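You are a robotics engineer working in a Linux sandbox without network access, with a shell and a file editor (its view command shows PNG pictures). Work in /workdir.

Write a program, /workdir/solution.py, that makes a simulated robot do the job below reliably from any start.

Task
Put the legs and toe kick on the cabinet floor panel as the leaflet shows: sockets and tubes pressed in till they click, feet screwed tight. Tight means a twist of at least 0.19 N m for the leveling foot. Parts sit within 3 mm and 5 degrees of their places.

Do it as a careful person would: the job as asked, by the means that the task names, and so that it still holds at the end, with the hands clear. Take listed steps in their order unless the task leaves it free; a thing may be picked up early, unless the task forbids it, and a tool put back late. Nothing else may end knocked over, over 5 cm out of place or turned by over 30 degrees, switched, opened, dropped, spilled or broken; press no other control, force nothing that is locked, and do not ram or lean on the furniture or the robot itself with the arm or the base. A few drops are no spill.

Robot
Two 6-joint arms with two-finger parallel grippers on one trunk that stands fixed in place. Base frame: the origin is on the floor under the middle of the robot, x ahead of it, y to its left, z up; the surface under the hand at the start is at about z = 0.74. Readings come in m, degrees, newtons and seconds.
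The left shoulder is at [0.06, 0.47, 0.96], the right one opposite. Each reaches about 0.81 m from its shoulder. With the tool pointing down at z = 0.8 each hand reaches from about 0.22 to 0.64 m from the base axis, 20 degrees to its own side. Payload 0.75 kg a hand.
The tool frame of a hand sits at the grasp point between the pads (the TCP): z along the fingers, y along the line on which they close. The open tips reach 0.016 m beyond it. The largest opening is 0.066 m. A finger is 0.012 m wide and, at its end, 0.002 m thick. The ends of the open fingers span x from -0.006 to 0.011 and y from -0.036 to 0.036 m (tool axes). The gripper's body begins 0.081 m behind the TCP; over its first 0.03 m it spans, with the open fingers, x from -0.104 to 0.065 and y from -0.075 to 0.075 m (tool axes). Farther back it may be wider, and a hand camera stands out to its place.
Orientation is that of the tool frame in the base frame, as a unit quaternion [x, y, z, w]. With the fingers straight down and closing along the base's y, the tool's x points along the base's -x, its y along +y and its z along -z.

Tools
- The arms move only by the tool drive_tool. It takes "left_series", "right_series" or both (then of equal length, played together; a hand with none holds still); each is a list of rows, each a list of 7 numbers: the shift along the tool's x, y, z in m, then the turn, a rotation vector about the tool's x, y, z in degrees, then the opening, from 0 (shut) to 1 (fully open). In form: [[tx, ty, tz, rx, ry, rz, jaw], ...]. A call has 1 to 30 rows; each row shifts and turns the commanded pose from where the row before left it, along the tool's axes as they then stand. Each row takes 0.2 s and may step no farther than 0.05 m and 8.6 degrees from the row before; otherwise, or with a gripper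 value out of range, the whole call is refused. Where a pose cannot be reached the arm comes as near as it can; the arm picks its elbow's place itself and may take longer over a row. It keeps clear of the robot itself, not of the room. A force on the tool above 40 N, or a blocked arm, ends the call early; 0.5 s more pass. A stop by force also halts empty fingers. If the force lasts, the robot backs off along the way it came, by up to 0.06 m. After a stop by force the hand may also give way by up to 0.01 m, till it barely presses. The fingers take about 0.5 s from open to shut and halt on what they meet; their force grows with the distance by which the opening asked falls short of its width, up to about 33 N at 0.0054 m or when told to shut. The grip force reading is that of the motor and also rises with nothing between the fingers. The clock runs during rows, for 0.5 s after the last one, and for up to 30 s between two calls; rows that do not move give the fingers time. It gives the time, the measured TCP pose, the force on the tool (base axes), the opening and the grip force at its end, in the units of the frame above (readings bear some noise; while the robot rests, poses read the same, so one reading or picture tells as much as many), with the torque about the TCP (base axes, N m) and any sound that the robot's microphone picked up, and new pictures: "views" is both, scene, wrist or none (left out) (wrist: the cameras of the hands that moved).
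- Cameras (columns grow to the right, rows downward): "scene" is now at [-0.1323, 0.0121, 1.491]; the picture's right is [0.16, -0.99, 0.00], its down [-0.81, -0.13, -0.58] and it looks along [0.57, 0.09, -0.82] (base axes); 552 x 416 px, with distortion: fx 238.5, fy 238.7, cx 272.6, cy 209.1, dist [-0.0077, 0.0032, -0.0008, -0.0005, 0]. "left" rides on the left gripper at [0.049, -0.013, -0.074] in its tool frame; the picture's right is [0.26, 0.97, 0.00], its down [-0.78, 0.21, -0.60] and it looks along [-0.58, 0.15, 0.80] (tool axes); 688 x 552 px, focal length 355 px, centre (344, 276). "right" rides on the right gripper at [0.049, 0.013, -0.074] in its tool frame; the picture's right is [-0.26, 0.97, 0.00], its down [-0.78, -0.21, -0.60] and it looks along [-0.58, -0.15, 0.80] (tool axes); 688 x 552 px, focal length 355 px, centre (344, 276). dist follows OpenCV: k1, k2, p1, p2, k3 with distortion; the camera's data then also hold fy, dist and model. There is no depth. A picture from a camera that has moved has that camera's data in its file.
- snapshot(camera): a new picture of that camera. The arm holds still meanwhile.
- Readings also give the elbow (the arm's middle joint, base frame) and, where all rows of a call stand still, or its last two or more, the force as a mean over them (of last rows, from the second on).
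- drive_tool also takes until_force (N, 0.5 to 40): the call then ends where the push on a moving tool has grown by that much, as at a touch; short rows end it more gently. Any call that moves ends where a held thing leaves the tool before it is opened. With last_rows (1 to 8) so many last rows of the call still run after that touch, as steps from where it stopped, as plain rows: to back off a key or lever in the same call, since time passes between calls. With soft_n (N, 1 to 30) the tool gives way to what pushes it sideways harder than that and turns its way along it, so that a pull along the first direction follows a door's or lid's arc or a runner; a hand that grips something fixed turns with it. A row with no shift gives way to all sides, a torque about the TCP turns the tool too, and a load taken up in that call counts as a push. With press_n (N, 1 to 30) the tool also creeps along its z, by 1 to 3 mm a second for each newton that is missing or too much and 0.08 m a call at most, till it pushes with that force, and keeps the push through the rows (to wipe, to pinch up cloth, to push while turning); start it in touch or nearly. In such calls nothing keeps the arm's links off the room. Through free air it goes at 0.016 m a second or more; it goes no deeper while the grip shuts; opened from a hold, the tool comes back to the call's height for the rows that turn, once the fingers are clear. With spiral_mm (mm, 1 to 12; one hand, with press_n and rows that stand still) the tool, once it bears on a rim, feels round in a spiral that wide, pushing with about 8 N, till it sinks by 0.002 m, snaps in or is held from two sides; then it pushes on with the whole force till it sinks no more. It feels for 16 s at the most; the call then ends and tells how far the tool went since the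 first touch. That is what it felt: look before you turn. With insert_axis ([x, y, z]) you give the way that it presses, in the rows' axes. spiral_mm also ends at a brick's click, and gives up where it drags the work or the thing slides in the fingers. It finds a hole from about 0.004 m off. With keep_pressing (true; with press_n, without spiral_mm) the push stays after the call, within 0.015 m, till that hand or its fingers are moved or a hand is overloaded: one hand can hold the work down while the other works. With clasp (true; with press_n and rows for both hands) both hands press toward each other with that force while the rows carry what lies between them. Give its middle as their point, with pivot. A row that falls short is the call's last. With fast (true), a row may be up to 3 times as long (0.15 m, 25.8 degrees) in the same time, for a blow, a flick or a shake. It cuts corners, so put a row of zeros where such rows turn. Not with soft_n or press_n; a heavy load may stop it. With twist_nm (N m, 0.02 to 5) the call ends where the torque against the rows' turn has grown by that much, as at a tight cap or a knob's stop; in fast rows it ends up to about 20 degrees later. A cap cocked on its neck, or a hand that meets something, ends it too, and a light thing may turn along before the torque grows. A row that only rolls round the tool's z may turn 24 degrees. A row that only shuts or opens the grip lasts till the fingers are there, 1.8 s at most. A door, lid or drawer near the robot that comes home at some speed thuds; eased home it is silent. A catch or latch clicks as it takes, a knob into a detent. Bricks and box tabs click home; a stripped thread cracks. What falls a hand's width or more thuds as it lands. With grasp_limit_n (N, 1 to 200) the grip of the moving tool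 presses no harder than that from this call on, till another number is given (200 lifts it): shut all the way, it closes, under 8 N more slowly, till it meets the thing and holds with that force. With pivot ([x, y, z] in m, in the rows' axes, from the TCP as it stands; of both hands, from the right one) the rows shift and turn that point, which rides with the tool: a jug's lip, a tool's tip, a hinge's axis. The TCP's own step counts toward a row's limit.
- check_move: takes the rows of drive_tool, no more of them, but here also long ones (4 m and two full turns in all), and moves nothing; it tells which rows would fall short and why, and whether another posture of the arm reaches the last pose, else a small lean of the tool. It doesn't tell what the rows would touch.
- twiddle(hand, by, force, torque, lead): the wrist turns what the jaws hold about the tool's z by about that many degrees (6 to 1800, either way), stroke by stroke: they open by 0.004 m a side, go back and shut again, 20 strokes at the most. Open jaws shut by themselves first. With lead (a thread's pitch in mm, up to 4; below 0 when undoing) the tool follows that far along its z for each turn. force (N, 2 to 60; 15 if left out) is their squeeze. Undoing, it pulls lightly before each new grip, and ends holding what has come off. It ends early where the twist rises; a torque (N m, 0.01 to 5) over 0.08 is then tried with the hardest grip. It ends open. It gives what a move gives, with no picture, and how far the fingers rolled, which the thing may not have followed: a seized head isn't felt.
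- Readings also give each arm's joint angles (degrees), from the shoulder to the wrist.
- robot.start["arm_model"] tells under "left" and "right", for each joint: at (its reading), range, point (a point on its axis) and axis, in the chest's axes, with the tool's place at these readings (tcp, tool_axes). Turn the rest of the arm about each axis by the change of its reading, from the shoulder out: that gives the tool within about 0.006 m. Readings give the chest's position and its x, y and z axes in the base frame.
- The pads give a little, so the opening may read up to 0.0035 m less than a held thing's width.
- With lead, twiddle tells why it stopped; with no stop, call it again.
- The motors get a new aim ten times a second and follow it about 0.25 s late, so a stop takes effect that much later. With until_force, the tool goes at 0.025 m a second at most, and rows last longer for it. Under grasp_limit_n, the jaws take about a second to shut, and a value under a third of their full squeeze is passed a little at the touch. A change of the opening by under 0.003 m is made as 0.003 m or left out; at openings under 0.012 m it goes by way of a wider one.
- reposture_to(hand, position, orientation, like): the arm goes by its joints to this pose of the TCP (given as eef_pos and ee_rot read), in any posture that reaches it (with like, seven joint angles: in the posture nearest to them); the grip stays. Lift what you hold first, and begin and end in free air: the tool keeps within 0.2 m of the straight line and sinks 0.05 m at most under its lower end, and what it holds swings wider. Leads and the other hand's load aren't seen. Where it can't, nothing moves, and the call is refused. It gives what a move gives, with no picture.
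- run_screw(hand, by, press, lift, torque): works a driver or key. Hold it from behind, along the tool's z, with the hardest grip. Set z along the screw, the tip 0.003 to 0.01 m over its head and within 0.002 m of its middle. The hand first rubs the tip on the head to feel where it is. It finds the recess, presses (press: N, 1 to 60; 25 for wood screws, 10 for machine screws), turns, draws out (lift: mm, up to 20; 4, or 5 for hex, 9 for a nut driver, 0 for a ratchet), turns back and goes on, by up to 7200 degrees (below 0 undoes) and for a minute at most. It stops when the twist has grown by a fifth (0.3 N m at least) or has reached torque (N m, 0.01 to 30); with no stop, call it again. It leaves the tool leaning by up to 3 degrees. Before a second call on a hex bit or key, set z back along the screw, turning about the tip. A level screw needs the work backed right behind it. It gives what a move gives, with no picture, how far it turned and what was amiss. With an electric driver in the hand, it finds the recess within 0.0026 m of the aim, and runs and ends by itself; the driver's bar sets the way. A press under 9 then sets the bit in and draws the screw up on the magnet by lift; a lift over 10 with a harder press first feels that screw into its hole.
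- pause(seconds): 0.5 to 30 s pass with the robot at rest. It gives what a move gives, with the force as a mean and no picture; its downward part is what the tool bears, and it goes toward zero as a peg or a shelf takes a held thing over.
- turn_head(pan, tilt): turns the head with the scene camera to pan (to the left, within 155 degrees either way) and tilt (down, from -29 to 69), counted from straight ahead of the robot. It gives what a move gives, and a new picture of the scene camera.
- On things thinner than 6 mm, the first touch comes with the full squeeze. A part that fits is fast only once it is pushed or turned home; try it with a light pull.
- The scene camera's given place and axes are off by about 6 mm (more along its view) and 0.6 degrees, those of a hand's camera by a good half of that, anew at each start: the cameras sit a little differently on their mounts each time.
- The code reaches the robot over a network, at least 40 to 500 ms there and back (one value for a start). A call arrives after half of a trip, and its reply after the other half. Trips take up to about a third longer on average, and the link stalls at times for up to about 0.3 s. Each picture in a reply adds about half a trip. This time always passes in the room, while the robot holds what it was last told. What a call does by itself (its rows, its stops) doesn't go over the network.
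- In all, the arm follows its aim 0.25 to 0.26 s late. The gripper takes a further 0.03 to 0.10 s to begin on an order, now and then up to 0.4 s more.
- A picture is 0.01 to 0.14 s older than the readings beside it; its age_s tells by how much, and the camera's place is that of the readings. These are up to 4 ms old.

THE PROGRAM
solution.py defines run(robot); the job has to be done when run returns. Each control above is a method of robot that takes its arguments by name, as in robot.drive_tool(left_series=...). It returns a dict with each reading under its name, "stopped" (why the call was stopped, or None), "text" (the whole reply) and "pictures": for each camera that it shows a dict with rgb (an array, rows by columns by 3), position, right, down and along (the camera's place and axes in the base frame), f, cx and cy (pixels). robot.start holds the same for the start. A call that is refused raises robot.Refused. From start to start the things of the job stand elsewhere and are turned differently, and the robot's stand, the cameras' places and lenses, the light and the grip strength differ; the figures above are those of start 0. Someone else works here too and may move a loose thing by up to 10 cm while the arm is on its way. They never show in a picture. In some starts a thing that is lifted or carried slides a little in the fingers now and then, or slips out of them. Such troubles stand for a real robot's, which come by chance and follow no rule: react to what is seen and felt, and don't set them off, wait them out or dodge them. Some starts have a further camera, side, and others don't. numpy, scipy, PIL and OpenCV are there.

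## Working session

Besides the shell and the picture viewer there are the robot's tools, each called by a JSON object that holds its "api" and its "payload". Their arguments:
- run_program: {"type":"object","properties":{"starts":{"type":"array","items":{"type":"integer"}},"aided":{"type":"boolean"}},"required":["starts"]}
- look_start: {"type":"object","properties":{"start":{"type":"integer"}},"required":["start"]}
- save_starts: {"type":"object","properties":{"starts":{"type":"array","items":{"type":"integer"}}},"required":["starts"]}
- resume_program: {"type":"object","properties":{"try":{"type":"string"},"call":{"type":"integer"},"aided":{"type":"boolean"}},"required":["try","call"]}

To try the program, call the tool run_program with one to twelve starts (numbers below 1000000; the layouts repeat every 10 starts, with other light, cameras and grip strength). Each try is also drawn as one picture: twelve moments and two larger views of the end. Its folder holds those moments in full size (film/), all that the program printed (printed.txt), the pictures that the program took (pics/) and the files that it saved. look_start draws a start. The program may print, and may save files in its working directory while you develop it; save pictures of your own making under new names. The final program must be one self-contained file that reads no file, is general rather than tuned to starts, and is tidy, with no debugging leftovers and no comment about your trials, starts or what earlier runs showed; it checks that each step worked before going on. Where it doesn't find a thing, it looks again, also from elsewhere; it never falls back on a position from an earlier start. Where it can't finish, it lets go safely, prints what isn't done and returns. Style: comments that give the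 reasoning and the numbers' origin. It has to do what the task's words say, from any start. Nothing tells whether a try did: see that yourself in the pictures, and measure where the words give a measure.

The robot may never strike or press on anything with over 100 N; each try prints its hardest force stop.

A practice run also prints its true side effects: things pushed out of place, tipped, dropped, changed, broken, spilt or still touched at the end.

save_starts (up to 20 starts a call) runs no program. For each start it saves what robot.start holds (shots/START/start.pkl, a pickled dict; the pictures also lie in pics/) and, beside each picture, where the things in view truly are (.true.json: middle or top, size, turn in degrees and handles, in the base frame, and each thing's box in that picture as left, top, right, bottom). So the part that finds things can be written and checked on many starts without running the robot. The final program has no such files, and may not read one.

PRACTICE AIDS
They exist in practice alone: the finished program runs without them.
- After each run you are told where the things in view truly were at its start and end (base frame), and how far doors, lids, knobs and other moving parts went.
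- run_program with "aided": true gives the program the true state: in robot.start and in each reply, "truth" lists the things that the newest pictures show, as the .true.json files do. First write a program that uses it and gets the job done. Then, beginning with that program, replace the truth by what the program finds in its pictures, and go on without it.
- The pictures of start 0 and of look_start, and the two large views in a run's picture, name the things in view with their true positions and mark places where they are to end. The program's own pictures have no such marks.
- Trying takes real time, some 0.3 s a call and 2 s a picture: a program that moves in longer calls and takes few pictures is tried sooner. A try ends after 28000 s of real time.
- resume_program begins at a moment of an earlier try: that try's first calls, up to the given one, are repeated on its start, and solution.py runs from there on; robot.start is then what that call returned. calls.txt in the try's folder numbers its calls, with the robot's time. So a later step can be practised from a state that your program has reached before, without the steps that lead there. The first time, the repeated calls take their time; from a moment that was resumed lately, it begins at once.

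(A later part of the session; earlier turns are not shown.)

```bash
cd /workdir && cat src/40_arm.py src/50_world.py
```

```text
# ---------------------------------------------------------------------------
# Moving an arm
# ---------------------------------------------------------------------------

OPEN = 0.066
TIP = 0.016             # the fingertips' reach beyond the TCP
PAD_X = 0.003           # the middle of the pads along the tool's x
# A finger's sections in the tool's frame, from pictures: z, least and most x, thickness (mm).
FINGER = np.array([(16, -1, 7, 2), (0, -6, 13, 7), (-30, -16, 23, 19), (-48, -21, 31, 22),
                   (-62, -21, 27, 25), (-81, -16, 20, 28)]) * MM

# The servos, fitted to their commands, readings and forces. Friction keeps a joint
# PLAY degrees short of its command, and LOADED_PLAY more at a full lever, where it
# also sinks by SAG. It pushes with STIFFNESS N m for each degree that it is held back.
PLAY = np.array([0.17, 0.1, 0.22, 0.1, 0.08, 0.25])
LOADED_PLAY = np.array([0, 0.4, 0.2, 0, 0.05, 0])
SAG = np.array([0, 0.75, 0.45, 0.5, 0.55, 0])
STIFFNESS = np.array([1.0, 3.8, 3.7, 0.75, 1.4, 0.47])

# How well one picture of the panel fixes the camera (m, degrees).
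SIGHTING_SPREAD = np.array([0.0004] * 3 + [0.07] * 3)


def finger_corners(gap, sections=FINGER):
    """Indexed by finger, section and corner."""
    return np.array([[[(x, side * (gap / 2 + y), z) for x in (low, high) for y in (0, thickness)]
                      for z, low, high, thickness in sections] for side in (-1, 1)])


class Link:
    """The robot, with its newest readings and what it has heard."""

    def __init__(self, robot):
        self.robot = robot
        self.readings = dict(robot.start)
        self.heard = ""

    def call(self, control, **arguments):
        reply = getattr(self.robot, control)(**arguments)
        self.readings.update(reply)
        self.heard += f" {reply.get('heard', '')}"
        return reply


class Arm(Kinematics):
    def __init__(self, side, link):
        super().__init__(side, link.readings)
        self.link = link
        self.opening = OPEN
        self.load = None        # the held thing, posed in the tool's frame
        self.rebase(self.read_pose(link.readings))

    def rebase(self, aim):
        self.aim = aim              # the commanded pose, as the robot reckons it
        self.play = np.zeros(6)     # where each joint stands within its friction band
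        self.checks = 0             # free moves that have confirmed the aim since

    def band(self, q):
        return PLAY + LOADED_PLAY * np.abs(self.levers(q))

    def confirm_aim(self):
        """After a stop or a press the robot's aim is known only roughly; in free air the readings tell it."""
        self.checks += 1
        q = self.q
        told = self.links(q - SAG * self.levers(q) + self.play)[2]
        self.aim = self.aim @ from_step(to_step(inv(self.aim) @ told) * max(1 / self.checks, 0.25))

    @property
    def here(self):
        return self.tool_at(self.link.readings)

    @property
    def q(self):
        q = self.solve(self.read_pose(self.link.readings))
        return q if np.isfinite(q).all() else self.read_joints(self.link.readings)

    @property
    def gap(self):
        return self.link.readings[self.side + "_finger_gap"]

    @property
    def force(self):
        return np.array(self.link.readings[self.side + "_ft_force"])

    @property
    def held(self):
        return self.load.moved(self.here)

    def command(self, joints, rest=1, **options):
        """Play a series of commanded joint angles. Returns why it stopped early, or None."""
        aims = np.concatenate([[self.aim], self.links(np.reshape(joints, (-1, 6)))[2]])
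        aims = np.concatenate([aims, np.repeat(aims[-1:], rest, 0)])
        commanded = self.solve(aims)
        for change, band in zip(np.nan_to_num(np.diff(commanded, axis=0)), np.nan_to_num(self.band(commanded[1:]))):
            self.play = np.clip(self.play + change, -band, band)
        rows = [[*map(float, step), self.opening / OPEN] for step in np.round(to_step(inv(aims[:-1]) @ aims[1:]), 7) + 0.0]
        for first in range(0, len(rows), 30):
            reply = self.link.call("drive_tool", **{self.side + "_series": rows[first:first + 30]}, **options)
            stopped = reply["stopped"] or next((reply[key] for key in reply if "out of reach" in key), None)
            if stopped or "press_n" in options:
                self.rebase(self.read_pose(reply))
                return stopped
        self.aim = aims[-1]
        return None

    def _rows(self, corners, stride):
        """Straight lines in the joints' space, cut into rows of at most `stride` m and 8.3 degrees."""
        path = []
        for a, b in zip(corners[:-1], corners[1:]):
            rough = self.links(np.linspace(a, b, 21))[2]
            steps = to_step(inv(rough[:-1]) @ rough[1:])
            count = 20 * max(norm(steps[:, :3]).max() / stride, norm(steps[:, 3:]).max() / 8.3)
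            path += list(np.linspace(a, b, int(count) + 2)[1:])

    def _commanded(self):
        joints = self.solve(self.aim)
        return joints if np.isfinite(joints).all() else self.q

    def move(self, waypoints, stride=0.04, exact=False, **options):
        """Bring the joints' readings through the waypoints, allowing for sag and friction.

        With `exact`, the present difference from the servo model is carried along."""
        corners = np.array([self.q, *waypoints])
        start = self._commanded()
        offset = (start - self.q + SAG * self.levers(self.q) - self.play) * exact
        commands, play = [start], self.play
        for a, b in zip(corners[:-1], corners[1:]):
            # A joint is left alone if its move would shift the tool by under 0.4 mm.
            play = np.where(np.abs(b - a) > [0.04, 0.04, 0.06, 0.15, 0.1, 0.3], np.sign(b - a) * self.band(b), play)
            # The friction band is crossed first, so that all joints set off together.
            commands += [q + offset - SAG * self.levers(q) + play for q in (a, b)[len(commands) > 1 or not exact:]]
        return self.command(self._rows(np.array(commands), stride), **options)

    def follow(self, poses, stride=0.012, **options):
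        """Take the tool through poses that begin where it is."""
        path = self.joints(poses)
        if not np.all(self.slack(path) > -8):
            return "out of reach"
        return self.move(path[1:] - path[0] + self.q, stride, **options)

    def slide(self, T, stride=0.012, **options):
        """Move the tool in a straight line to T."""
        here = self.here
        step = to_step(inv(here) @ T)
        shares = np.linspace(0, 1, int(max(norm(step[:3]) / 0.03, norm(step[3:]) / 10)) + 2)
        return self.follow(here @ from_step(shares[:, None] * step), stride, **options)

    def roll(self, degrees, advance=0.0, **options):
        """Turn the last joint alone; such rows may be 24 degrees long."""
        count = int(abs(degrees) / 23.5) + 1
        return self.command(np.linspace(0, 1, count + 1)[1:, None] * [0, 0, 0, 0, 0, degrees] + self._commanded(), **options)

    def settle(self, T, tolerance=0.0008, tries=3):
        """Slide to T, and correct until the readings agree."""
        for _ in range(tries):
            stopped = self.slide(T, exact=True)
            miss = to_step(inv(T) @ self.here)
            if stopped or (norm(miss[:3]) < tolerance and norm(miss[3:]) < 0.6):
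                return stopped
        return None

    def push(self, forces, rest=2):
        """Lean on what the tool touches with a force (base axes), or with a series of them.

        Sending the tool straight on would push sideways as well, because the
        arm is stiffer in some directions than in others."""
        q = self.q
        bends = np.atleast_2d(forces) @ self.jacobian(q)[:3] / STIFFNESS
        targets = q - SAG * self.levers(q) + bends + np.clip(bends, -self.band(q), self.band(q))
        return self.command([*self._rows(np.array([self._commanded(), targets[0]]), 0.006), *targets[1:]], rest=rest)

    def yield_of(self, force):
        """The way in which the tool has to be sent to push along `force`, in its own axes."""
        shifts = self.jacobian(self.q)[:3]
        return unit(shifts @ (shifts.T @ force / STIFFNESS)) @ self.here[:3, :3]

    def grip(self, opening, rest=2, **options):
        self.opening = min(opening, OPEN)
        return self.command([], rest=rest, **options)

    def look(self):
        picture = self.link.call("snapshot", camera=self.side)["pictures"][self.side]
        view = View(picture, self.here @ self.camera())
        hidden = view.hidden.astype(np.uint8)
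        for finger in view.project(apply(self.here, finger_corners(self.gap)[:, :-1])):
            for pair in zip(finger[:-1], finger[1:]):
                cv2.fillConvexPoly(hidden, cv2.convexHull(np.concatenate(pair).clip(-9999, 9999).astype(np.int32)), 1)
        view.hidden = cv2.dilate(hidden, np.ones((9, 9))) > 0
        return view

    def calibrate(self, sightings):
        """Fit the errors to pairs of a reply and the camera's true pose."""
        q = np.array([self.read_joints(reply) for reply, _ in sightings])
        fine = at(np.array([self.read_pose(reply) for reply, _ in sightings])) @ inv(at(self.links(q)[2]))
        truth = inv(np.array([pose for _, pose in sightings]))

        def residuals(x):
            self.errors = x * self.SPREAD
            misses = to_step(truth @ fine @ self.tool(q) @ self.camera()) / SIGHTING_SPREAD
            return np.concatenate([misses.ravel() / np.sqrt(1 + (misses.ravel() / 4) ** 2) ** 0.5, x])

        x = least_squares(residuals, self.errors / self.SPREAD, method="lm").x
        return np.abs(residuals(x)[:-21]).reshape(-1, 6).max(1)


# ---------------------------------------------------------------------------
# What stands where, and ways between the things
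# ---------------------------------------------------------------------------

AMPLE = 0.016           # more room than this is as good as any


class Trouble(Exception):
    """A step did not go as planned."""


@lru_cache
def hand_points(gap):
    """Points on a hand (tool's frame), and the room that each needs."""
    z = np.array([16, 11, 5, -2, -10, -20, -30, -40, -50, -65]) * MM
    sections = np.stack([np.interp(-z, -FINGER[:, 0], column) for column in FINGER.T], 1)
    corners = finger_corners(gap, sections)
    fingers = np.concatenate([corners, (corners[:, :, :2] + corners[:, :, 2:]) / 2], 2).reshape(-1, 3)
    rail = grid([-22, 0, 22], span(75, 25), [-81, -111])
    camera = grid([42, 63], [-25, 0, 25], [-72, -98])
    bracket = grid([-102, -78, -52], [-27, 0, 27], [-83, -108, -133])
    body = np.concatenate([rail, camera, bracket]) * MM
    wrist = np.outer([-0.135, -0.165, -0.2], UP)
    return (np.concatenate([fingers, body, wrist]),
            np.concatenate([0.001 + 0.05 * (TIP - fingers[:, 2]), [0.008] * len(body), [0.055] * len(wrist)]))


def clearance(points, radii, things):
    """The least room between each set of balls and the things, up to AMPLE."""
    flat, radii = points.reshape(-1, 3), np.broadcast_to(radii, points.shape[:-1]).ravel()
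    room = np.full(len(flat), AMPLE)
    lows, highs = np.ascontiguousarray(flat.T) - (radii + AMPLE), np.ascontiguousarray(flat.T) + (radii + AMPLE)
    least, most = lows.min(1), highs.max(1)
    for thing in things:
        corners = apply(thing.pose, thing.kind.corners)
        low, high = corners.min(0), corners.max(0)
        if np.all(least < high) and np.all(most > low):
            near = np.nonzero(np.all((lows < high[:, None]) & (highs > low[:, None]), 0))[0]
            local = apply(inv(thing.pose), flat[near])
            for solid in thing.kind.bulk:
                room[near] = np.minimum(room[near], solid.distance(local) - radii[near])
    return room.reshape(points.shape[:-1]).min(-1)


def hand_room(T, gap, things):
    """The least spare room round a hand at each of the poses T."""
    points, needs = hand_points(round(gap, 3))
    return clearance(apply(T, points), needs, things)


def table_room(T, gap):
    points, needs = hand_points(round(gap, 3))
    return (T[..., 2, :3] @ points.T - needs).min(-1) + T[..., 2, 3] - TABLE_Z


class World:
    def __init__(self):
        self.panel = None
        self.fitted = []        # parts in their places, posed in the panel's frame
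        self.loose = []
        self.obstacles = []     # anything else that stands on the table
        self.table = None       # points of the table top that are safely inside its edge

    @property
    def assembly(self):
        return [self.panel] + [part.moved(self.panel.pose) for part in self.fitted]

    def known(self, *but):
        return self.assembly + [thing for thing in self.loose if thing not in but]

    def things(self, *but):
        return self.known(*but) + self.obstacles + [STAND]

    def room(self, arm, q):
        """The least spare room round the arm and its load in each of the postures q."""
        things, T = self.things(), arm.tool(q)
        elbow, wrist, _ = arm.links(q)
        forearm = np.linspace(elbow[..., :3, 3], wrist[..., :3, 3], 7, axis=-2)
        gap = arm.load.kind.width if arm.load else arm.opening
        rooms = [hand_room(T, gap, things), table_room(T, gap), clearance(forearm, 0.045, things)]
        if arm.load:
            points = apply(T @ arm.load.pose, arm.load.kind.outline)
            rooms += [clearance(points, 0, things), points[..., 2].min(-1) - TABLE_Z]
        return np.min(rooms, 0)

    def path(self, arm, goal):
        """Waypoints to the posture `goal`: the lowest arch that clears everything."""
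        def raised(q, lift):
            T = arm.links(q)[2]
            inward = unit((arm.shoulder - T[:3, 3]) * [1, 1, 0])
            options = arm.solve(shift(*(lift * UP + np.outer([0, 0.1, 0.25, 0.5, 0.8], lift * inward)).T) @ T)
            return next((option for option in options if arm.slack(option) > min(arm.slack(q), 3) - 1), q)

        lifts = sorted(grid(*[[0, 0.03, 0.06, 0.1, 0.15, 0.22]] * 2), key=lambda pair: pair.sum() + pair.max())
        ends = self.room(arm, np.array([arm.q, goal]))
        for first, last in lifts:
            corners = [arm.q] + [raised(q, lift) for q, lift in ((arm.q, first), (goal, last)) if lift] + [goal]
            path = arm._rows(np.array(corners), 0.012)
            # The arm cuts corners by about a centimetre; only the ends may be tighter.
            way = np.cumsum(norm(np.diff(arm.links(np.array([arm.q, *path]))[2][:, :3, 3], axis=0)))
            wanted = np.minimum(0.015, np.minimum(ends[0] + 0.15 * way, ends[1] + 0.15 * (way[-1] - way)) - 0.002)
            if np.all(self.room(arm, path) > wanted):
                return corners[1:]
        return None
```

```bash
cd /workdir && cat src/70_plan.py
```

```text
# ---------------------------------------------------------------------------
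# Choosing grasps, and stopovers where one grasp won't do
# ---------------------------------------------------------------------------

AZIMUTHS = np.arange(0, 360, 15)
BACK_OFF = 0.06         # a hand looks at a part from this far before it takes it
STOPOVER = 4.0          # the cost of setting a part down and taking it again


def grasp(azimuth, lean, height, lead):
    """The tool in a part's frame. The pads straddle its axis, at `height` and `lead` behind the tips."""
    return turn("z", azimuth) @ shift(z=height) @ turn("y", lean) @ DOWN @ shift(x=-PAD_X, z=lead - TIP)


@lru_cache
def grasps(kind):
    """All grasps of a kind and their costs: the first index is the azimuth, the second the style."""
    lean, height, lead, cost = np.array([(lean, *hold) for lean in span(170, 10) for hold in kind.holds]).T
    poses = grasp(AZIMUTHS[:, None], lean, height * MM, lead * MM)
    clear = hand_room(poses, kind.width + 0.006, [Thing(kind, np.eye(4))]) > -0.001
    return poses, np.where(clear, cost, np.inf)


def effort(arm, T):
    """The cost of working at the poses T: low with the fingers down and the joints far from their ends."""
    q = arm.joints(T)
    slack = arm.slack(q)
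    cost = ((angle(T[..., :3, 2], -UP) / 35) ** 2 + np.maximum(20 - slack, 0) ** 2 / 100
            + (q[..., 3] / 90) ** 2 + (q[..., 5] / 200) ** 2)
    return np.where(slack > 0, cost, np.inf)


def access(T, width, things):
    """The cost of getting the fingers to the poses T between the things, and the opening for it.

    They pass 8 mm from the part on each side, or 4 mm where it is crowded."""
    way = T @ shift(z=-np.linspace(0, BACK_OFF, 3))[:, None]
    openings = np.minimum(width + np.array([0.016, 0.008]), OPEN)
    room = np.array([hand_room(way, opening, things).min(0) for opening in openings])
    costs = np.where(room > 0, np.maximum(0.008 - room, 0) / 0.004, np.inf) + [[0], [1.5]]
    return costs.min(0), openings[costs.argmin(0)]


def possible(kind, pose):
    """The costs of the grasps in which the hand stays above the table."""
    poses, costs = grasps(kind)
    T = pose @ poses
    return np.where((T[..., 2, 2] < 0) & (table_room(T, kind.width) > 0), costs, np.inf)


def rate(arm, kind, pose, rise, things):
    """The cost of each grasp of a part at `pose`, if it also has to be held `rise` higher."""
    T, costs = pose @ grasps(kind)[0], possible(kind, pose)
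    live = np.isfinite(costs)
    reached = arm.slack(arm.joints(np.array([shift(z=rise) @ T[live], T[live] @ shift(z=-BACK_OFF)]))).min(0) > 0
    costs[live] += np.where(reached, effort(arm, T[live]), np.inf)
    live = np.isfinite(costs)
    if live.any():
        costs[live] += access(T[live], kind.width, things)[0]
    return costs


@dataclass
class Carry:
    """One arm takes a part with one grasp to one place."""
    cost: float
    arm: Arm
    part: Thing
    hold: np.ndarray        # the tool in the part's frame
    place: np.ndarray
    final: bool


def free_spots(world, count=30):
    """Level places on the table or the panel that are clear of everything, spread over the middle."""
    points = world.table.copy()
    inset = np.min([0.13, 0.19] - np.abs(apply(inv(world.panel.pose), points)[:, :2]), 1)
    points[:, 2] = np.where(inset > 0, PANEL_Z, TABLE_Z)
    points = points[(np.abs(inset) > 0.055) & (clearance(points[:, None] + 0.015 * UP, 0.062, world.things()[1:]) > 0)]
    spots = []
    # Both arms reach best near the robot's middle line.
    for point in points[np.argsort(norm(points[:, :2] - [0.3, world.panel.middle[1] / 3]))]:
        if len(spots) < count and all(norm(point - spot) > 0.035 for spot in spots):
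            spots.append(point)
    return np.array(spots)


def stopovers(world, arms, kind):
    """Poses in which a part could be set down, and for each arm the least effort of each style of grasp there."""
    spots = shift(*free_spots(world).T)
    places, efforts = [], {arm: [] for arm in arms}
    for lean in kind.rests:
        for yaw in range(0, 360, 45) if lean % 180 else [0]:
            lie = turn("z", yaw) @ kind.rest(turn("y", lean))
            places += list(spots @ lie)
            allowed = possible(kind, shift(z=TABLE_Z) @ lie)
            live = np.isfinite(allowed)
            for arm in arms:
                costs = np.repeat(allowed[None], len(spots), 0)
                costs[:, live] += effort(arm, shift(z=0.02) @ spots[:, None] @ lie @ grasps(kind)[0][live])
                efforts[arm] += list(costs.min(1))
    return places, np.array([efforts[arm] for arm in arms])


def plan_carry(world, arms, parts, goal, rise):
    """The first carry of the cheapest way to bring one of `parts` to the pose `goal`, or None."""
    kind = parts[0].kind
    holds = grasps(kind)[0]
    take = {(arm, part): rate(arm, kind, part.pose, 0.02, world.things(part)) for arm in arms for part in parts}
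    # Fitting is the harder half of a carry, so its effort counts twice.
    give = {arm: 2 * rate(arm, kind, goal, rise, world.things(*parts)) for arm in arms}
    best = Carry(np.inf, None, None, None, None, True)
    for (arm, part), costs in take.items():
        for spin in range(0, 360, kind.symmetry or 15):
            total = costs + np.roll(give[arm], -spin // 15, 0)
            if total.min() < best.cost:
                best = Carry(total.min(), arm, part, holds.reshape(-1, 4, 4)[total.argmin()],
                             goal @ turn("z", spin), True)
    if best.cost < STOPOVER + 2:
        return best

    # The cheapest route over one or two stopovers, where a part may be turned about its
    # axis at will. Checking for room is slow, so only the route in the lead is checked.
    places, stay = stopovers(world, arms, kind)
    sources = list(take)
    first = np.array([take[source].min(0) for source in sources])
    movers = [arms.index(arm) for arm, _ in sources]
    last = np.array([give[arm].min(0) for arm in arms])[:, None]
    checked = {}
    while True:
        direct = (stay + last).min(2)
        relay = stay + (stay + direct.min(0)[:, None]).min(1, keepdims=True) + STOPOVER
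        onward = np.minimum(direct, relay.min(2))
        totals = first[:, None] + stay[movers] + onward.min(0)[:, None] + STOPOVER
        source, index, style = np.unravel_index(totals.argmin(), totals.shape)
        if totals.min() >= best.cost:
            return best if best.arm else None
        taker = onward[:, index].argmin()
        route = [(movers[source], index), (taker, index)]
        if onward[taker, index] < direct[taker, index]:
            second = (stay[taker, :, relay[taker, index].argmin()] + direct.min(0)).argmin()
            route += [(taker, second), (direct[:, second].argmin(), second)]
        stop = next((stop for stop in route if stop not in checked), None)
        if stop is None:
            break
        checked[stop] = rate(arms[stop[0]], kind, places[stop[1]], 0.03, world.things())
        stay[stop] = checked[stop].min(0)
    arm, part = sources[source]
    before, after = take[arm, part][:, style].argmin(), checked[route[0]][:, style].argmin()
    return Carry(totals.min(), arm, part, holds[before, style],
                 places[index] @ turn("z", AZIMUTHS[after] - AZIMUTHS[before]), False)
```

```bash
cd /workdir && cat src/80_job.py
```

```text
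# ---------------------------------------------------------------------------
# The job
# ---------------------------------------------------------------------------

@dataclass
class Joint:
    """How a part goes on a leg: heights of its origin over the panel (m)."""
    entry: float        # where it meets its seat's rim
    home: float


JOINTS = {SOCKET: Joint(0.0, -0.011), TUBE: Joint(0.028, 0.004), CLIP: Joint(0.089, 0.028), FOOT: Joint(0.089, 0.069)}
HOVER = 0.025


def trace(*words):
    """Stands in for the development log."""


def steps(half, step, yaws=(0,)):
    """Level shifts and turns, as steps of a frame."""
    x, y, yaw = grid(span(half, step), span(half, step), yaws).T
    return np.stack([x, y, 0 * x, 0 * x, 0 * x, yaw], 1)


class Job:
    def __init__(self, robot):
        self.link = Link(robot)
        self.arms = [Arm(side, self.link) for side in ("left", "right")]
        self.world = World()

    # -- Getting about

    def parking(self, arm):
        """Folded, high, and swung outward so that the head sees the whole table."""
        return np.array([55 * np.sign(arm.shoulder[1]), -25, 105, 0, 90, 0])

    def park_at_start(self):
        for arm in self.arms:
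            q = self.parking(arm)
            T = arm.links(q)[2]
            self.link.call("reposture_to", hand=arm.side, position=T[:3, 3].tolist(),
                           orientation=Rotation.from_matrix(T[:3, :3]).as_quat().tolist(),
                           like=np.insert(q * arm.signs, 2, 0).tolist())
            arm.rebase(T)

    def park(self, arm):
        if np.abs(arm.q - self.parking(arm)).max() > 5:
            self.travel(arm, self.parking(arm), alone=False)

    def travel(self, arm, q, alone=True):
        for other in self.arms:
            if alone and other is not arm:
                self.park(other)
        way = self.world.path(arm, q) if arm.slack(q) > -3 else None
        if way is None:
            raise Trouble(f"the {arm.side} arm has no free way")
        self.check(arm.move(way))
        arm.confirm_aim()

    def check(self, stopped):
        if stopped:
            raise Trouble(stopped)

    # -- Handling a part

    def take(self, arm, part, hold):
        world, kind = self.world, part.kind
        arm.opening = access((part.pose @ hold)[None], kind.width, world.things(part))[1][0]
        self.travel(arm, arm.joints(part.pose @ hold @ shift(z=-BACK_OFF)))
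        view = arm.look()
        seen = search([view], [part], world.known(part), shift(*part.middle), [0.004, 0.004, 0.002, 0.3, 0.3, 4],
                      steps(0.008, 0.001), blur=2)
        trace("take", kind.name, view, part, seen)
        if seen.share < 0.25:
            raise Trouble(f"the {kind.name} is not where it was")
        part.pose = seen.move @ part.pose
        T = part.pose @ hold
        self.check(arm.slide(T @ shift(z=-0.012), exact=True) or arm.settle(T, 0.0015, 2))
        trace("at grasp", mm(inv(T) @ arm.here), arm.force)
        arm.grip(0)
        if not -0.005 < arm.gap - kind.width < 0.002:
            raise Trouble(f"the fingers missed the {kind.name}")
        # The pads centre the part and lay its axis in their plane.
        pose = inv(arm.here) @ part.pose
        pads = shift(PAD_X, 0, 0.005)
        pose = pads @ from_step([0, 0, 0, *np.degrees(np.cross(pose[:3, 2], pose[:3, 2] * [1, 0, 1]))]) @ inv(pads) @ pose
        pose[1, 3] = 0
        arm.load = Thing(kind, pose)
        world.loose.remove(part)
        self.check(arm.slide(shift(z=0.025) @ arm.here, 0.02, rest=0))

    def inspect(self, arm):
        """Look how the load sits in the fingers; it may have slid."""
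        view, part, tool = arm.look(), arm.held, arm.here
        frame = part.pose @ shift(z=apply(inv(arm.load.pose), np.array([[PAD_X, 0, 0.005]]))[0, 2])
        frame = frame @ turn("z", heading(tool[:3, 1] @ frame[:3, :3]) - 90)
        seen = fit([view], [part], self.world.known(), frame, [0.002, 0.0007, 0.003, 0.5, 2, 2], (10, 5, 2.5, 1.5))
        trace("held", part.kind.name, view, part, seen, frame)
        arm.load = part.moved(inv(tool) @ seen.move)
        return view

    def let_go(self, arm):
        part, T = arm.held, arm.here
        opening = access(T[None], part.kind.width, self.world.things())[1][0]
        arm.load = None
        arm.grip(opening)
        self.check(arm.slide(T @ shift(z=-BACK_OFF), 0.02))
        arm.confirm_aim()
        return part

    def set_down(self, arm, place):
        self.travel(arm, arm.joints(shift(z=0.03) @ place @ inv(arm.load.pose)))
        self.inspect(arm)
        T = place @ inv(arm.load.pose)
        self.check(arm.slide(shift(z=0.008) @ T, exact=True) or arm.slide(shift(z=-0.002) @ T, 0.005, exact=True))
        trace("down", mm(inv(place) @ arm.held.pose), arm.force)
        self.let_go(arm)
        self.world.loose.append(Thing(self.kind, place))

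    def sight_seat(self, view, goal, others):
        """The move that takes the assembly to where the view shows it. The panel lies loose and may have slid."""
        world = self.world
        seen = fit([view], world.assembly, others, at(goal), [0.003, 0.003, 0.001, 0.15, 0.15, 0.5], (6, 3, 2, 1.2))
        if seen.share < 0.75:
            wider = search([view], world.assembly, others, at(goal), [0.02, 0.02, 0.001, 0.15, 0.15, 3],
                           steps(0.024, 0.002, span(4, 2)), blur=4)
            seen = max(seen, wider, key=lambda result: result.merit)
        trace("seat", "", view, world.assembly, seen, at(goal))
        if seen.share < 0.45:
            raise Trouble("the panel is not where it was")
        pose = seen.move @ world.panel.pose
        world.panel.pose = shift(*pose[:2, 3], PANEL_Z) @ turn("z", heading(pose[:3, 0]))
        return seen.move

    def approach(self, arm, goal):
        """Bring the held part over its seat at the pose `goal`. Returns the goal as seen."""
        joint = JOINTS[arm.load.kind]
        self.travel(arm, arm.joints(shift(z=HOVER + joint.entry - joint.home) @ goal @ inv(arm.load.pose)))
        view = self.inspect(arm)
        return self.sight_seat(view, goal, [arm.held, *self.world.loose]) @ goal

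    def lower(self, arm, rim):
        """Set the held part on the pose `rim`, correcting sideways while there is air under it."""
        T = rim @ inv(arm.load.pose)
        for height in (0.011, 0.006, 0.004, 0.003):
            self.check(arm.slide(shift(z=height) @ T, exact=True))
            miss = (arm.held.pose - rim)[:3, 3]
            if height < 0.01 and (norm(miss[:2]) < 0.0008 or miss[2] < 0.001):
                break
        trace("over", mm(inv(at(rim)) @ at(arm.held.pose)))
        self.check(arm.slide(shift(z=-0.002) @ T, exact=True))

    def wiggle_in(self, arm, rim):
        """Press lightly and stir, so that the chamfers lead the part in. Tells whether it sank."""
        circle = np.radians(np.arange(12) * 60)
        for sideways in (0, 1.8, 3):
            trace("wiggle", sideways, mm(inv(at(rim)) @ at(arm.held.pose)), arm.force)
            if arm.held.pose[2, 3] < rim[2, 3] - 0.004:
                return True
            stir = sideways * np.stack([np.cos(circle), np.sin(circle), 0 * circle], 1)
            self.check(arm.push(np.vstack([0 * UP, *stir[:12 * bool(sideways)], 0 * UP]) - 5 * UP))
        trace("wiggled", mm(inv(at(rim)) @ at(arm.held.pose)), arm.force)
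        return arm.held.pose[2, 3] < rim[2, 3] - 0.004

    def enter(self, arm, place):
        """Get the held part started in its seat, posed at `place` on the panel. Returns the seat as seen."""
        joint = JOINTS[arm.load.kind]
        for offset in [(0, 0), (0, 0), (2, 0), (-2, 0), (0, 2), (0, -2)]:
            goal = self.approach(arm, self.world.panel.pose @ place)
            rim = shift(*np.multiply(offset, MM), joint.entry - joint.home) @ goal
            self.lower(arm, rim)
            if self.wiggle_in(arm, rim):
                return goal
            arm.push(0 * UP, rest=0)
            self.check(arm.slide(shift(z=0.02) @ arm.here, 0.02, rest=0))
        raise Trouble(f"the {arm.load.kind.name} does not go in")

    def press_home(self, arm, goal):
        self.link.heard = ""
        for force in (10, 16, 22, 28, 33, 37):
            stopped = arm.push(-force * UP)
            trace("push", force, mm(inv(goal) @ arm.held.pose), arm.force, self.link.heard, stopped)
            if "snap" in self.link.heard or stopped:
                break
        arm.push(0 * UP)
```

```bash
cd /workdir && cat dev/truth.py dev/ex_common.py dev/wrap.py dev/ex10.py tools/lib.py tools/st.py tools/ex.sh tools/t4.py; ls runs shots/0 shots/0/pics
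```

```text
KINDS={'socket':SOCKET,'tube':TUBE,'clip':CLIP,'foot':FOOT,'board':BOARD,'panel':PANEL}
def true_thing(t):
    k=KINDS[t['name'].split()[-1]];c=t['centre'];y=t['yaw']
    if k is PANEL: return Thing(k,shift(c[0],c[1],PANEL_Z)@turn('z',y+90))
    if k is TUBE and t['tilt']>45: R=turn('z',y-90)@turn('y',90)
    elif k is CLIP: R=turn('z',y+90)
    elif k is BOARD: R=turn('z',y+90)
    else: R=turn('z',y)
    return Thing(k,shift(c[0],c[1],t['foot_top_z'][0])@k.rest(R))
def true_world(layout):
    import json,glob
    T={}
    for st in (layout,layout+10):
      for f in glob.glob(f'/workdir/shots/{st}/pics/*.true.json'):
        for t in json.load(open(f))['things']:
            if not any(k[0]==t['name'] and np.hypot(k[1]-t['centre'][0],k[2]-t['centre'][1])<.02 for k in T): T[(t['name'],*t['centre'][:2])]=t
    W=World();A=[true_thing(t) for t in T.values()];W.panel=[a for a in A if a.kind is PANEL][0];W.loose=[a for a in A if a.kind is not PANEL]
    W.obstacles=[Thing(Kind('leaflet',[Block((340,450),(130,540),(-18,270),WHITE)]),W.panel.pose)]
    W.table=grid(np.arange(.26,.8,.02),np.arange(-.35,.8,.02),[TABLE_Z]);return W
rng=np.random.default_rng(0)
def aim_at(W,A,target,dist,elev,az,spread=12,floor=.88):
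    n=3000;el=elev+rng.normal(0,spread/2,n);a=az+rng.normal(0,spread,n);roll=rng.uniform(-180,180,n)
    ray=unit(np.array([0,0,.03])-A.camera()[:3,3]+[0.012,0,0]);F=np.eye(4);F[:3,:3]=Rotation.align_vectors([ray],[UP])[0].as_matrix();F[:3,3]=A.camera()[:3,3]
    T=shift(*target)@turn('z',a)@turn('y',90+el)@shift(z=-dist)@turn('z',roll)@inv(F)
    q=A.joints(T);cost=((el-elev)*2)**2+(a-az)**2*np.cos(np.radians(elev))**2+.01*np.abs(q[:,5])**2+.02*q[:,3]**2
    cost[(A.slack(q)<5)|~(table_room(T,.066)>floor-TABLE_Z)]=np.inf
    for i in np.argsort(cost)[:30]:
        if np.isfinite(cost[i]) and W.room(A,q[i][None])[0]>.015: return q[i]
def calib(J,A,n=7):
    panel=J.world.panel;S=[];base=heading(panel.middle-A.shoulder)
    for k,(el,az,d) in enumerate([(75,0,.3),(50,0,.33),(55,45,.33),(85,90,.3),(55,-45,.33),(65,-80,.3),(40,10,.36),(60,80,.3),(45,-30,.4),(45,30,.4)]):
        q=aim_at(J.world,A,panel.middle,d,el,base+az,20)
        if q is None: continue
        J.travel(A,q);v=A.look();a=span(8,1);st=np.c_[np.zeros((len(a)**2*7,3)),grid(a,a,span(7.5,2.5))]
        f=search([v],[panel],[],v.pose,[.015]*3+[5]*3,st,4,4)
        if f.share>.55: S.append((dict(A.link.readings),inv(f.move)@v.pose));res=A.calibrate(S)
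        if len(S)>=n: break
    P(A.side,'calib',len(S),res.round(1),A.errors[:6].round(1),A.errors[15:18]*1000)
def tell(J,*names):
    for t in J.link.readings.get('truth',[]):
        if any(n in t['name'] for n in names) and norm(np.array(t['centre'][:2])-J.world.panel.middle[:2])<.2: P('   truth',t['name'],t['centre'],t['yaw'],t['tilt'],t['foot_top_z'])
def refind(J,kind):
    r=J.link.call('snapshot',camera='scene');W=J.world
    for t in r['truth']:
        if kind.name==t['name'].split()[-1]:
            th=true_thing(t)
            if all(norm(th.middle-o.middle)>.012 for o in W.known()): P('refound',t['centre'],t['yaw']);return th
def do(J,kind,leg,after=None,only=None):
    W=J.world;J.kind=kind;j=JOINTS[kind]
    for k in range(5):
        checkpoint(J);goal=W.panel.pose@shift(*np.array(LEGS[leg])*MM,j.home)
        c=plan_carry(W,J.arms,[p for p in W.loose if p.kind is kind],goal,j.entry-j.home+HOVER);A=c.arm
        P('==',kind.name,leg,A.side,'cost %.1f'%c.cost,c.final,'tilts',angle((c.part.pose@c.hold)[:3,2],-UP).round(),angle((c.place@c.hold)[:3,2],-UP).round())
        try: J.take(A,c.part,c.hold)
        except Trouble as e:
            P(e);W.loose.remove(c.part);A.grip(OPEN);A.slide(shift(z=.03)@A.here);J.park(A);th=refind(J,kind);W.loose.append(th or c.part);continue
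        if not c.final: J.set_down(A,c.place);continue
        place=inv(W.panel.pose)@c.place;goal=J.enter(A,place)
        if after: after(J,A,goal)
        else: J.press_home(A,goal)
        if A.load: J.let_go(A)
        th=Thing(kind,goal);v=A.look();f=fit([v],[th],W.known(),goal,[.002,.002,.004,1,1,3],(8,4,2,1.2));trace('after','',v,th,f,goal)
        W.fitted.append(Thing(kind,place));tell(J,kind.name,'panel');break
def from8(robot):
    J=resumed(robot,'008',118);W=J.world
    for A in J.arms: A.checks=0
    for t in W.loose:
        if t.kind is TUBE: t.pose=t.pose@shift(z=.085)@turn('x',180)
    W.loose=[t for t in W.loose if norm(t.middle[:2]-[.317,-.077])>.12 or t.kind is not TUBE or norm(t.middle[:2]-[.398,-.106])<.01]
    W.loose.append(refind(J,TUBE));return J
def txt(r): return r['text'].split('head pan')[1][20:700].replace('\n',' ')


# ---- dev wrapper: logs every call ----
import pickle as _pk, traceback as _tb, time as _time, glob as _glob, io as _io
np.set_printoptions(precision=4,suppress=True,linewidth=200)
_OUT=open('out.txt','w');_N=[0];_T=[0.]
def P(*a): print(f'[{_N[0]} {_T[0]:.0f}s]',*a,file=_OUT,flush=True)
def mm(T): return (to_step(T)*[1000,1000,1000,1,1,1]).round(1)
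def save(v,things,others=(),tag=''):
    im=(255*(np.clip(v.rgb[...,::-1],0,255)/255.)**.7).astype(np.uint8).copy();im[v.hidden]=im[v.hidden]*.85+[25,0,0]
    if things:
        e=expected_edges(v,things,others,5);g=find_edges(v,e,1.2)
        for u,k in zip(v.project(e.points),g): cv2.circle(im,tuple((u*16).astype(int)),14,(0,255,0) if abs(k)<1.2 else (0,0,255),-1,cv2.LINE_AA,4)
    cv2.putText(im,f'{_N[0]} {tag}',(5,20),0,.7,(0,255,255),2);cv2.imwrite(f'd{_N[0]:04d}{tag}.jpg',im)
_JOB=[None]
def trace(*w):
    if len(w)>4 and isinstance(w[2],View):
        tag,name,v,th,f=w[:5];th=th if isinstance(th,list) else [th];F=w[5] if len(w)>5 else shift(*th[0].middle);J=_JOB[0]
        others=[t for t in J.world.known() if not any(t is x or (t.kind is x.kind and np.allclose(t.pose,x.pose)) for x in th)]+[a.held for a in J.arms if a.load and tag!='held']
        save(v,[t.moved(f.move) for t in th],others,tag);P(tag,name,'share %.2f n %d'%(f.share,f.found),mm(inv(F)@f.move@F),*w[6:])
    else: P(*w)
class _Pk(_pk.Pickler):
    def persistent_id(s,o):
        if isinstance(o,Kind) and globals().get(o.name.upper()) is o: return o.name.upper()
        if isinstance(o,Link): return 'link'
        if isinstance(o,(Job,World,Thing,Kind,Block,Ring,Arm)): return None
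def _enc(o):
    if isinstance(o,Kind) and globals().get(o.name.upper()) is o: return ('@g',o.name.upper())
    if isinstance(o,Link): return ('@link',)
    if type(o).__name__ in('Job','World','Thing','Kind','Block','Ring','Arm'): return ('@o',type(o).__name__,{k:_enc(v) for k,v in vars(o).items()})
    if isinstance(o,list): return [_enc(x) for x in o]
    return o
def _dec(o,link):
    if isinstance(o,list): return [_dec(x,link) for x in o]
    if isinstance(o,tuple) and len(o) and isinstance(o[0],str):
        if o[0]=='@g': return globals()[o[1]]
        if o[0]=='@link': return link
        if o[0]=='@o': x=object.__new__(globals()[o[1]]);vars(x).update({k:_dec(v,link) for k,v in o[2].items()});o[1]=='Kind' and x.__post_init__();return x
    return o
def checkpoint(J): _pk.dump(_enc(J),open(f'state{_N[0]:04d}.pk','wb'));P('checkpoint')
def resumed(robot,run,call):
    d=sorted(_glob.glob(f'/workdir/runs/{run}*'))[0];link=Link(robot);J=_dec(_pk.load(open(f'{d}/state{call:04d}.pk','rb')),link);_JOB[0]=J;_N[0]=call
    for n,k,r in _calls(d,call): link.readings.update({a:b for a,b in r.items() if a!='pictures'})
    return J
def _calls(d,call):
    f=open(d+'/log.pk','rb')
    while True:
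        try: n,k,r=_pk.load(f)
        except EOFError: return
        if r.get('N',0)>call: return
        yield n,k,r
class _Logged:
    def __init__(s,robot):
        s._r=robot;s.start=robot.start;s.Refused=robot.Refused;s._f=open('log.pk','wb');s._put('start',{},robot.start)
    def _put(s,name,k,r):
        r=dict(r);r['N']=_N[0];_T[0]=r.get('time',_T[0]);r['pictures']={c:dict(p,rgb=cv2.imencode('.png',p['rgb'],[cv2.IMWRITE_PNG_COMPRESSION,1])[1]) for c,p in r.get('pictures',{}).items()}
        _pk.dump((name,k,r),s._f);s._f.flush()
    def __getattr__(s,name):
        def f(**k):
            _N[0]+=1
            try: r=getattr(s._r,name)(**k)
            except s.Refused as e:
                _N[0]-=1;P('REFUSED',name,e);raise
            s._put(name,k,r);return r
        return f
_run=run;_init=Job.__init__
def _new(s,robot): _init(s,robot);_JOB[0]=s
Job.__init__=_new
def run(robot):
    t=_time.time()
    try: _run(_Logged(robot))
    except Exception: P(_tb.format_exc());print('CRASH',_tb.format_exc()[-600:])
    P('real %.0f cpu %.0f'%(_time.time()-t,_time.process_time()))
def tq(J,A): return np.array(J.link.readings[A.side+'_wrist_torque'])
def arc(J,A,axis,lean,half=180):
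    phi=np.arange(360,-360,-7.5);T=axis@grasp(phi,lean,.027,.016)@shift(x=PAD_X*(lean==0)+.001*(lean!=0));q=A.joints(T)
    ok=(A.slack(q)>8)&(hand_room(T,.066,J.world.things())>0);ok[1:]&=np.abs(np.diff(q,axis=0)).max(1)<25
    if lean: ok&=angle(T[:,:3,2]*[1,1,0],(axis[:3,3]-A.shoulder)*[1,1,0])<half
    lab,n=ndimage.label(ok);k=np.argmax([np.sum(lab==i+1) for i in range(n)])+1
    return T[lab==k]
def see(J,A,axis):
    v=A.look();th=Thing(FOOT,axis);f=fit([v],[th],J.world.known(),th.pose,[.002,.002,.003,.5,.5,.1],(8,4,2,1.2));trace('foot','',v,th,f,th.pose);tell(J,'foot','panel')
    if f.share<.5: raise Trouble('lost')
    return at(f.move@axis)
def run(robot):
    J=resumed(robot,'013',191);W=J.world;A=J.arms[0];axis=shift(.504,.357,.8405);A.opening=OPEN
    T=arc(J,A,axis,25,50);P(len(T));J.travel(A,A.joints(T[0]@shift(z=-.04)));axis=see(J,A,axis)
    for i in range(5):
        T=arc(J,A,axis,25,50);A.settle(T[0],.0007);P('at',mm(inv(T[0])@A.here));J.link.heard=''
        if i==0:
            for k in range(0,len(T)-4,4): A.follow(T[k:k+5],.02,exact=True);P('  air',mm(inv(T[k+4])@A.here))
        else:
            A.grip(0,rest=1,grasp_limit_n=6);t0=tq(J,A);h=A.here
            st=A.follow(shift(z=-np.linspace(0,.001,len(T)))@T,.02,exact=True,twist_nm=.15);P('tilted',A.gap,t0,tq(J,A),A.force,mm(inv(T[-1])@A.here),st,J.link.heard)
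            A.grip(OPEN,rest=1)
        A.follow(T[::-1],.03,exact=True);axis=see(J,A,axis)
    A.slide(A.here@shift(z=-.04));T=arc(J,A,axis,0);J.travel(A,A.joints(T[0]@shift(z=-.04)));axis=see(J,A,axis);tight=0
    for i in range(12):
        limit,deg=[(8,300),(12,50),(16,50),(22,50),(200,50),(200,90),(0,0)][tight]
        if not limit: break
        T=arc(J,A,axis,0);A.settle(T[0],.0007);P('at',mm(inv(T[0])@A.here));J.link.heard='';q0=A.q
        A.grip(0,rest=1,grasp_limit_n=limit);t0=tq(J,A)
        st=A.roll(deg,**({} if tight else dict(twist_nm=.12)));P('roll',limit,A.gap,t0,tq(J,A),A.force,(A.q-q0).round(1),st,J.link.heard)
        if st or tight: tight+=1
        A.grip(OPEN,rest=1);A.roll(q0[5]-A.q[5]);axis=see(J,A,axis);checkpoint(J)
import glob,pickle,sys,time
sys.path.insert(0,'/workdir/tools')
for _f in sorted(glob.glob('/workdir/src/[0-8]*.py')): exec(compile(open(_f).read(),_f,'exec'))
from mont import mont
np.set_printoptions(precision=4,suppress=True,linewidth=200)
def draw(view,things,others=(),zoom=1,box=None,spacing=3):
    im=np.clip(view.rgb[...,::-1],0,255).astype(np.uint8).copy()
    im=(255*(im/255.)**.75).astype(np.uint8)
    im[view.hidden]=im[view.hidden]*.8+[40,0,0]
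    e=expected_edges(view,things,others,spacing) if things else None
    if box=='auto':
        u=view.project(e.points);c=(u.min(0)+u.max(0))/2;r=np.ptp(u,axis=0).max()/2+12;box=[int(max(0,c[0]-r)),int(max(0,c[1]-r)),int(c[0]+r),int(c[1]+r)];zoom=zoom/(2*r)
    box=box or [0,0,im.shape[1],im.shape[0]]
    im=cv2.resize(im[box[1]:box[3],box[0]:box[2]],None,fx=zoom,fy=zoom,interpolation=cv2.INTER_CUBIC)
    if e is not None:
      g=find_edges(view,e,1.2)
      for u,k in zip(view.project(e.points),g):
        cv2.circle(im,tuple(((u-box[:2]+.5)*zoom*16-8).astype(int)),16 if zoom>1.5 else 10,(0,255,0) if abs(k)<.8 else (0,0,255),-1,cv2.LINE_AA,4)
    return im
def dims(make,x0,obs,sigma,iters=6,free=None,scales=(3,2,1.5,1.2,1.2,1.2)):
    """obs: list of [views, pose, others]; fits dims x (mm) and the poses jointly"""
    x=np.array(x0,float);n=len(x)
    for it in range(iters):
        A=np.eye(n)*.05;b=np.zeros(n);sc=scales[min(it,len(scales)-1)];tot=[0,0];K=make(x);Ks=[make(x+np.eye(n)[k]*1e-3) for k in range(n)]
        for o in obs:
            th=Thing(K,o[1]);f=fit(o[0],[th],o[2],at(th.pose),sigma,(sc,));o[1]=f.move@o[1];th=Thing(K,o[1]);Js=[];gs=[];tot[0]+=f.found;tot[1]+=f.sought
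            for v in o[0]:
                e=expected_edges(v,[th],o[2]);g=find_edges(v,e,sc);ok=~np.isnan(g)
                if not ok.any(): continue
                eye=apply(inv(th.pose),v.eye[None])[0];step=3*norm(th.middle-v.eye)/v.focal[0]
                allp=lambda K:apply(th.pose,np.concatenate([p for s in K.solids for p,a in s.edges(eye,step)]))
                P0=allp(K)
                from scipy.spatial import cKDTree
                idx=cKDTree(P0).query(e.points)[1];u=v.project(e.points);cols=[]
                for Kk in Ks:
                    P=allp(Kk);cols.append(np.sum((v.project(P[idx])-u)*e.normals,1)/1e-3 if len(P)==len(P0) else np.zeros(len(u)))
                for k in range(6):
                    d=np.eye(6)[k]*sigma[k]*1e-3;cols.append(np.sum((v.project(apply(at(th.pose)@from_step(d)@inv(at(th.pose)),e.points))-u)*e.normals,1)/1e-3)
                Js.append(np.stack(cols,1)[ok]);gs.append(g[ok])
            J=np.concatenate(Js);g=np.concatenate(gs);w=(1+(g/sc)**2)**-2
            H=J.T@(J*w[:,None]);H[n:,n:]+=np.eye(6);r=J.T@(g*w);S=H[:n,n:]@inv(H[n:,n:])
            A+=H[:n,:n]-S@H[n:,:n];b+=r[:n]-S@r[n:]
        x+=np.linalg.solve(A,b)
    print('dims',x.round(2),'sd',np.sqrt(np.diag(inv(A))).round(2),'share %.2f'%(tot[0]/tot[1]));return x
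def load(run):
    run=run if '/' in str(run) else sorted(glob.glob(f'/workdir/runs/{run}*'))[0]
    f=open(run+'/log.pk','rb');L=[]
    while True:
        try: L.append(pickle.load(f))
        except EOFError: return L
def pic(r,c): return dict(r['pictures'][c],rgb=cv2.imdecode(r['pictures'][c]['rgb'],1))
def scatter(x,y,title='',size=(480,360),line=False,im=None,lim=None,col=(200,0,0)):
    if im is None: im=np.full((size[1],size[0],3),255,np.uint8)
    x0,x1,y0,y1=lim or (np.nanmin(x),np.nanmax(x),np.nanmin(y),np.nanmax(y));p=lambda a,b:(int(20+(a-x0)/(x1-x0+1e-12)*(size[0]-40)),int(size[1]-20-(b-y0)/(y1-y0+1e-12)*(size[1]-50)))
    cv2.line(im,p(x0,0),p(x1,0),(200,)*3);cv2.line(im,p(0,y0),p(0,y1),(200,)*3)
    for a,b in zip(x,y):
        if np.isfinite(a+b): cv2.circle(im,p(a,b),2,col,-1)
    cv2.putText(im,f'{title} x {x0:.3g}..{x1:.3g} y {y0:.3g}..{y1:.3g}',(5,15),0,.5,0,1);return im
exec(open('tools/lib.py').read())
exec(open('dev/truth.py').read())
_w=open('dev/wrap.py').read();_N=[0];_JOB=[None]
import pickle as _pk,glob as _glob
exec(_w[_w.index('def mm('):_w.index('def save(')]);exec(_w[_w.index('def _enc('):_w.index('class _Logged')])
class _R: start={}
def state(run,call): return resumed(_R,run,call)
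#!/bin/bash
cd /workdir; cat src/[0-8]*.py dev/truth.py dev/ex_common.py "$1" dev/wrap.py > solution.py; python3 -m py_compile solution.py
exec(open('tools/lib.py').read())
LOG=load('005');SH,eL,eR=pickle.load(open('runs/005_start4/shots.pk','rb'))
V={}
for tag,side,n,T,HL,HR,gL,gR in SH:
    v=View(pic(LOG[n][2],side),T);v.n=n;v.H={'left':HL,'right':HR};v.gap={'left':gL,'right':gR};v.side=side;V.setdefault(tag,[]).append(v)
def raw(v,g=.7):
    im=(255*(pic(LOG[v.n][2],v.side)['rgb'][...,::-1]/255.)**g).astype(np.uint8);cv2.putText(im,str(v.n),(5,20),0,.7,(0,255,255),2);return im
runs:
002_start0
003_start1
003_start5
003_start7
004_start1
005_start4
006_start4
007_start4
008_start4
009_start4
010_start4
011_start4
012_start4
013_start4
014_start4

shots/0:
pics
start.pkl

shots/0/pics:
000_left.json
000_left.png
000_left.true.json
000_right.json
000_right.png
000_right.true.json
000_scene.json
000_scene.png
000_scene.true.json
```

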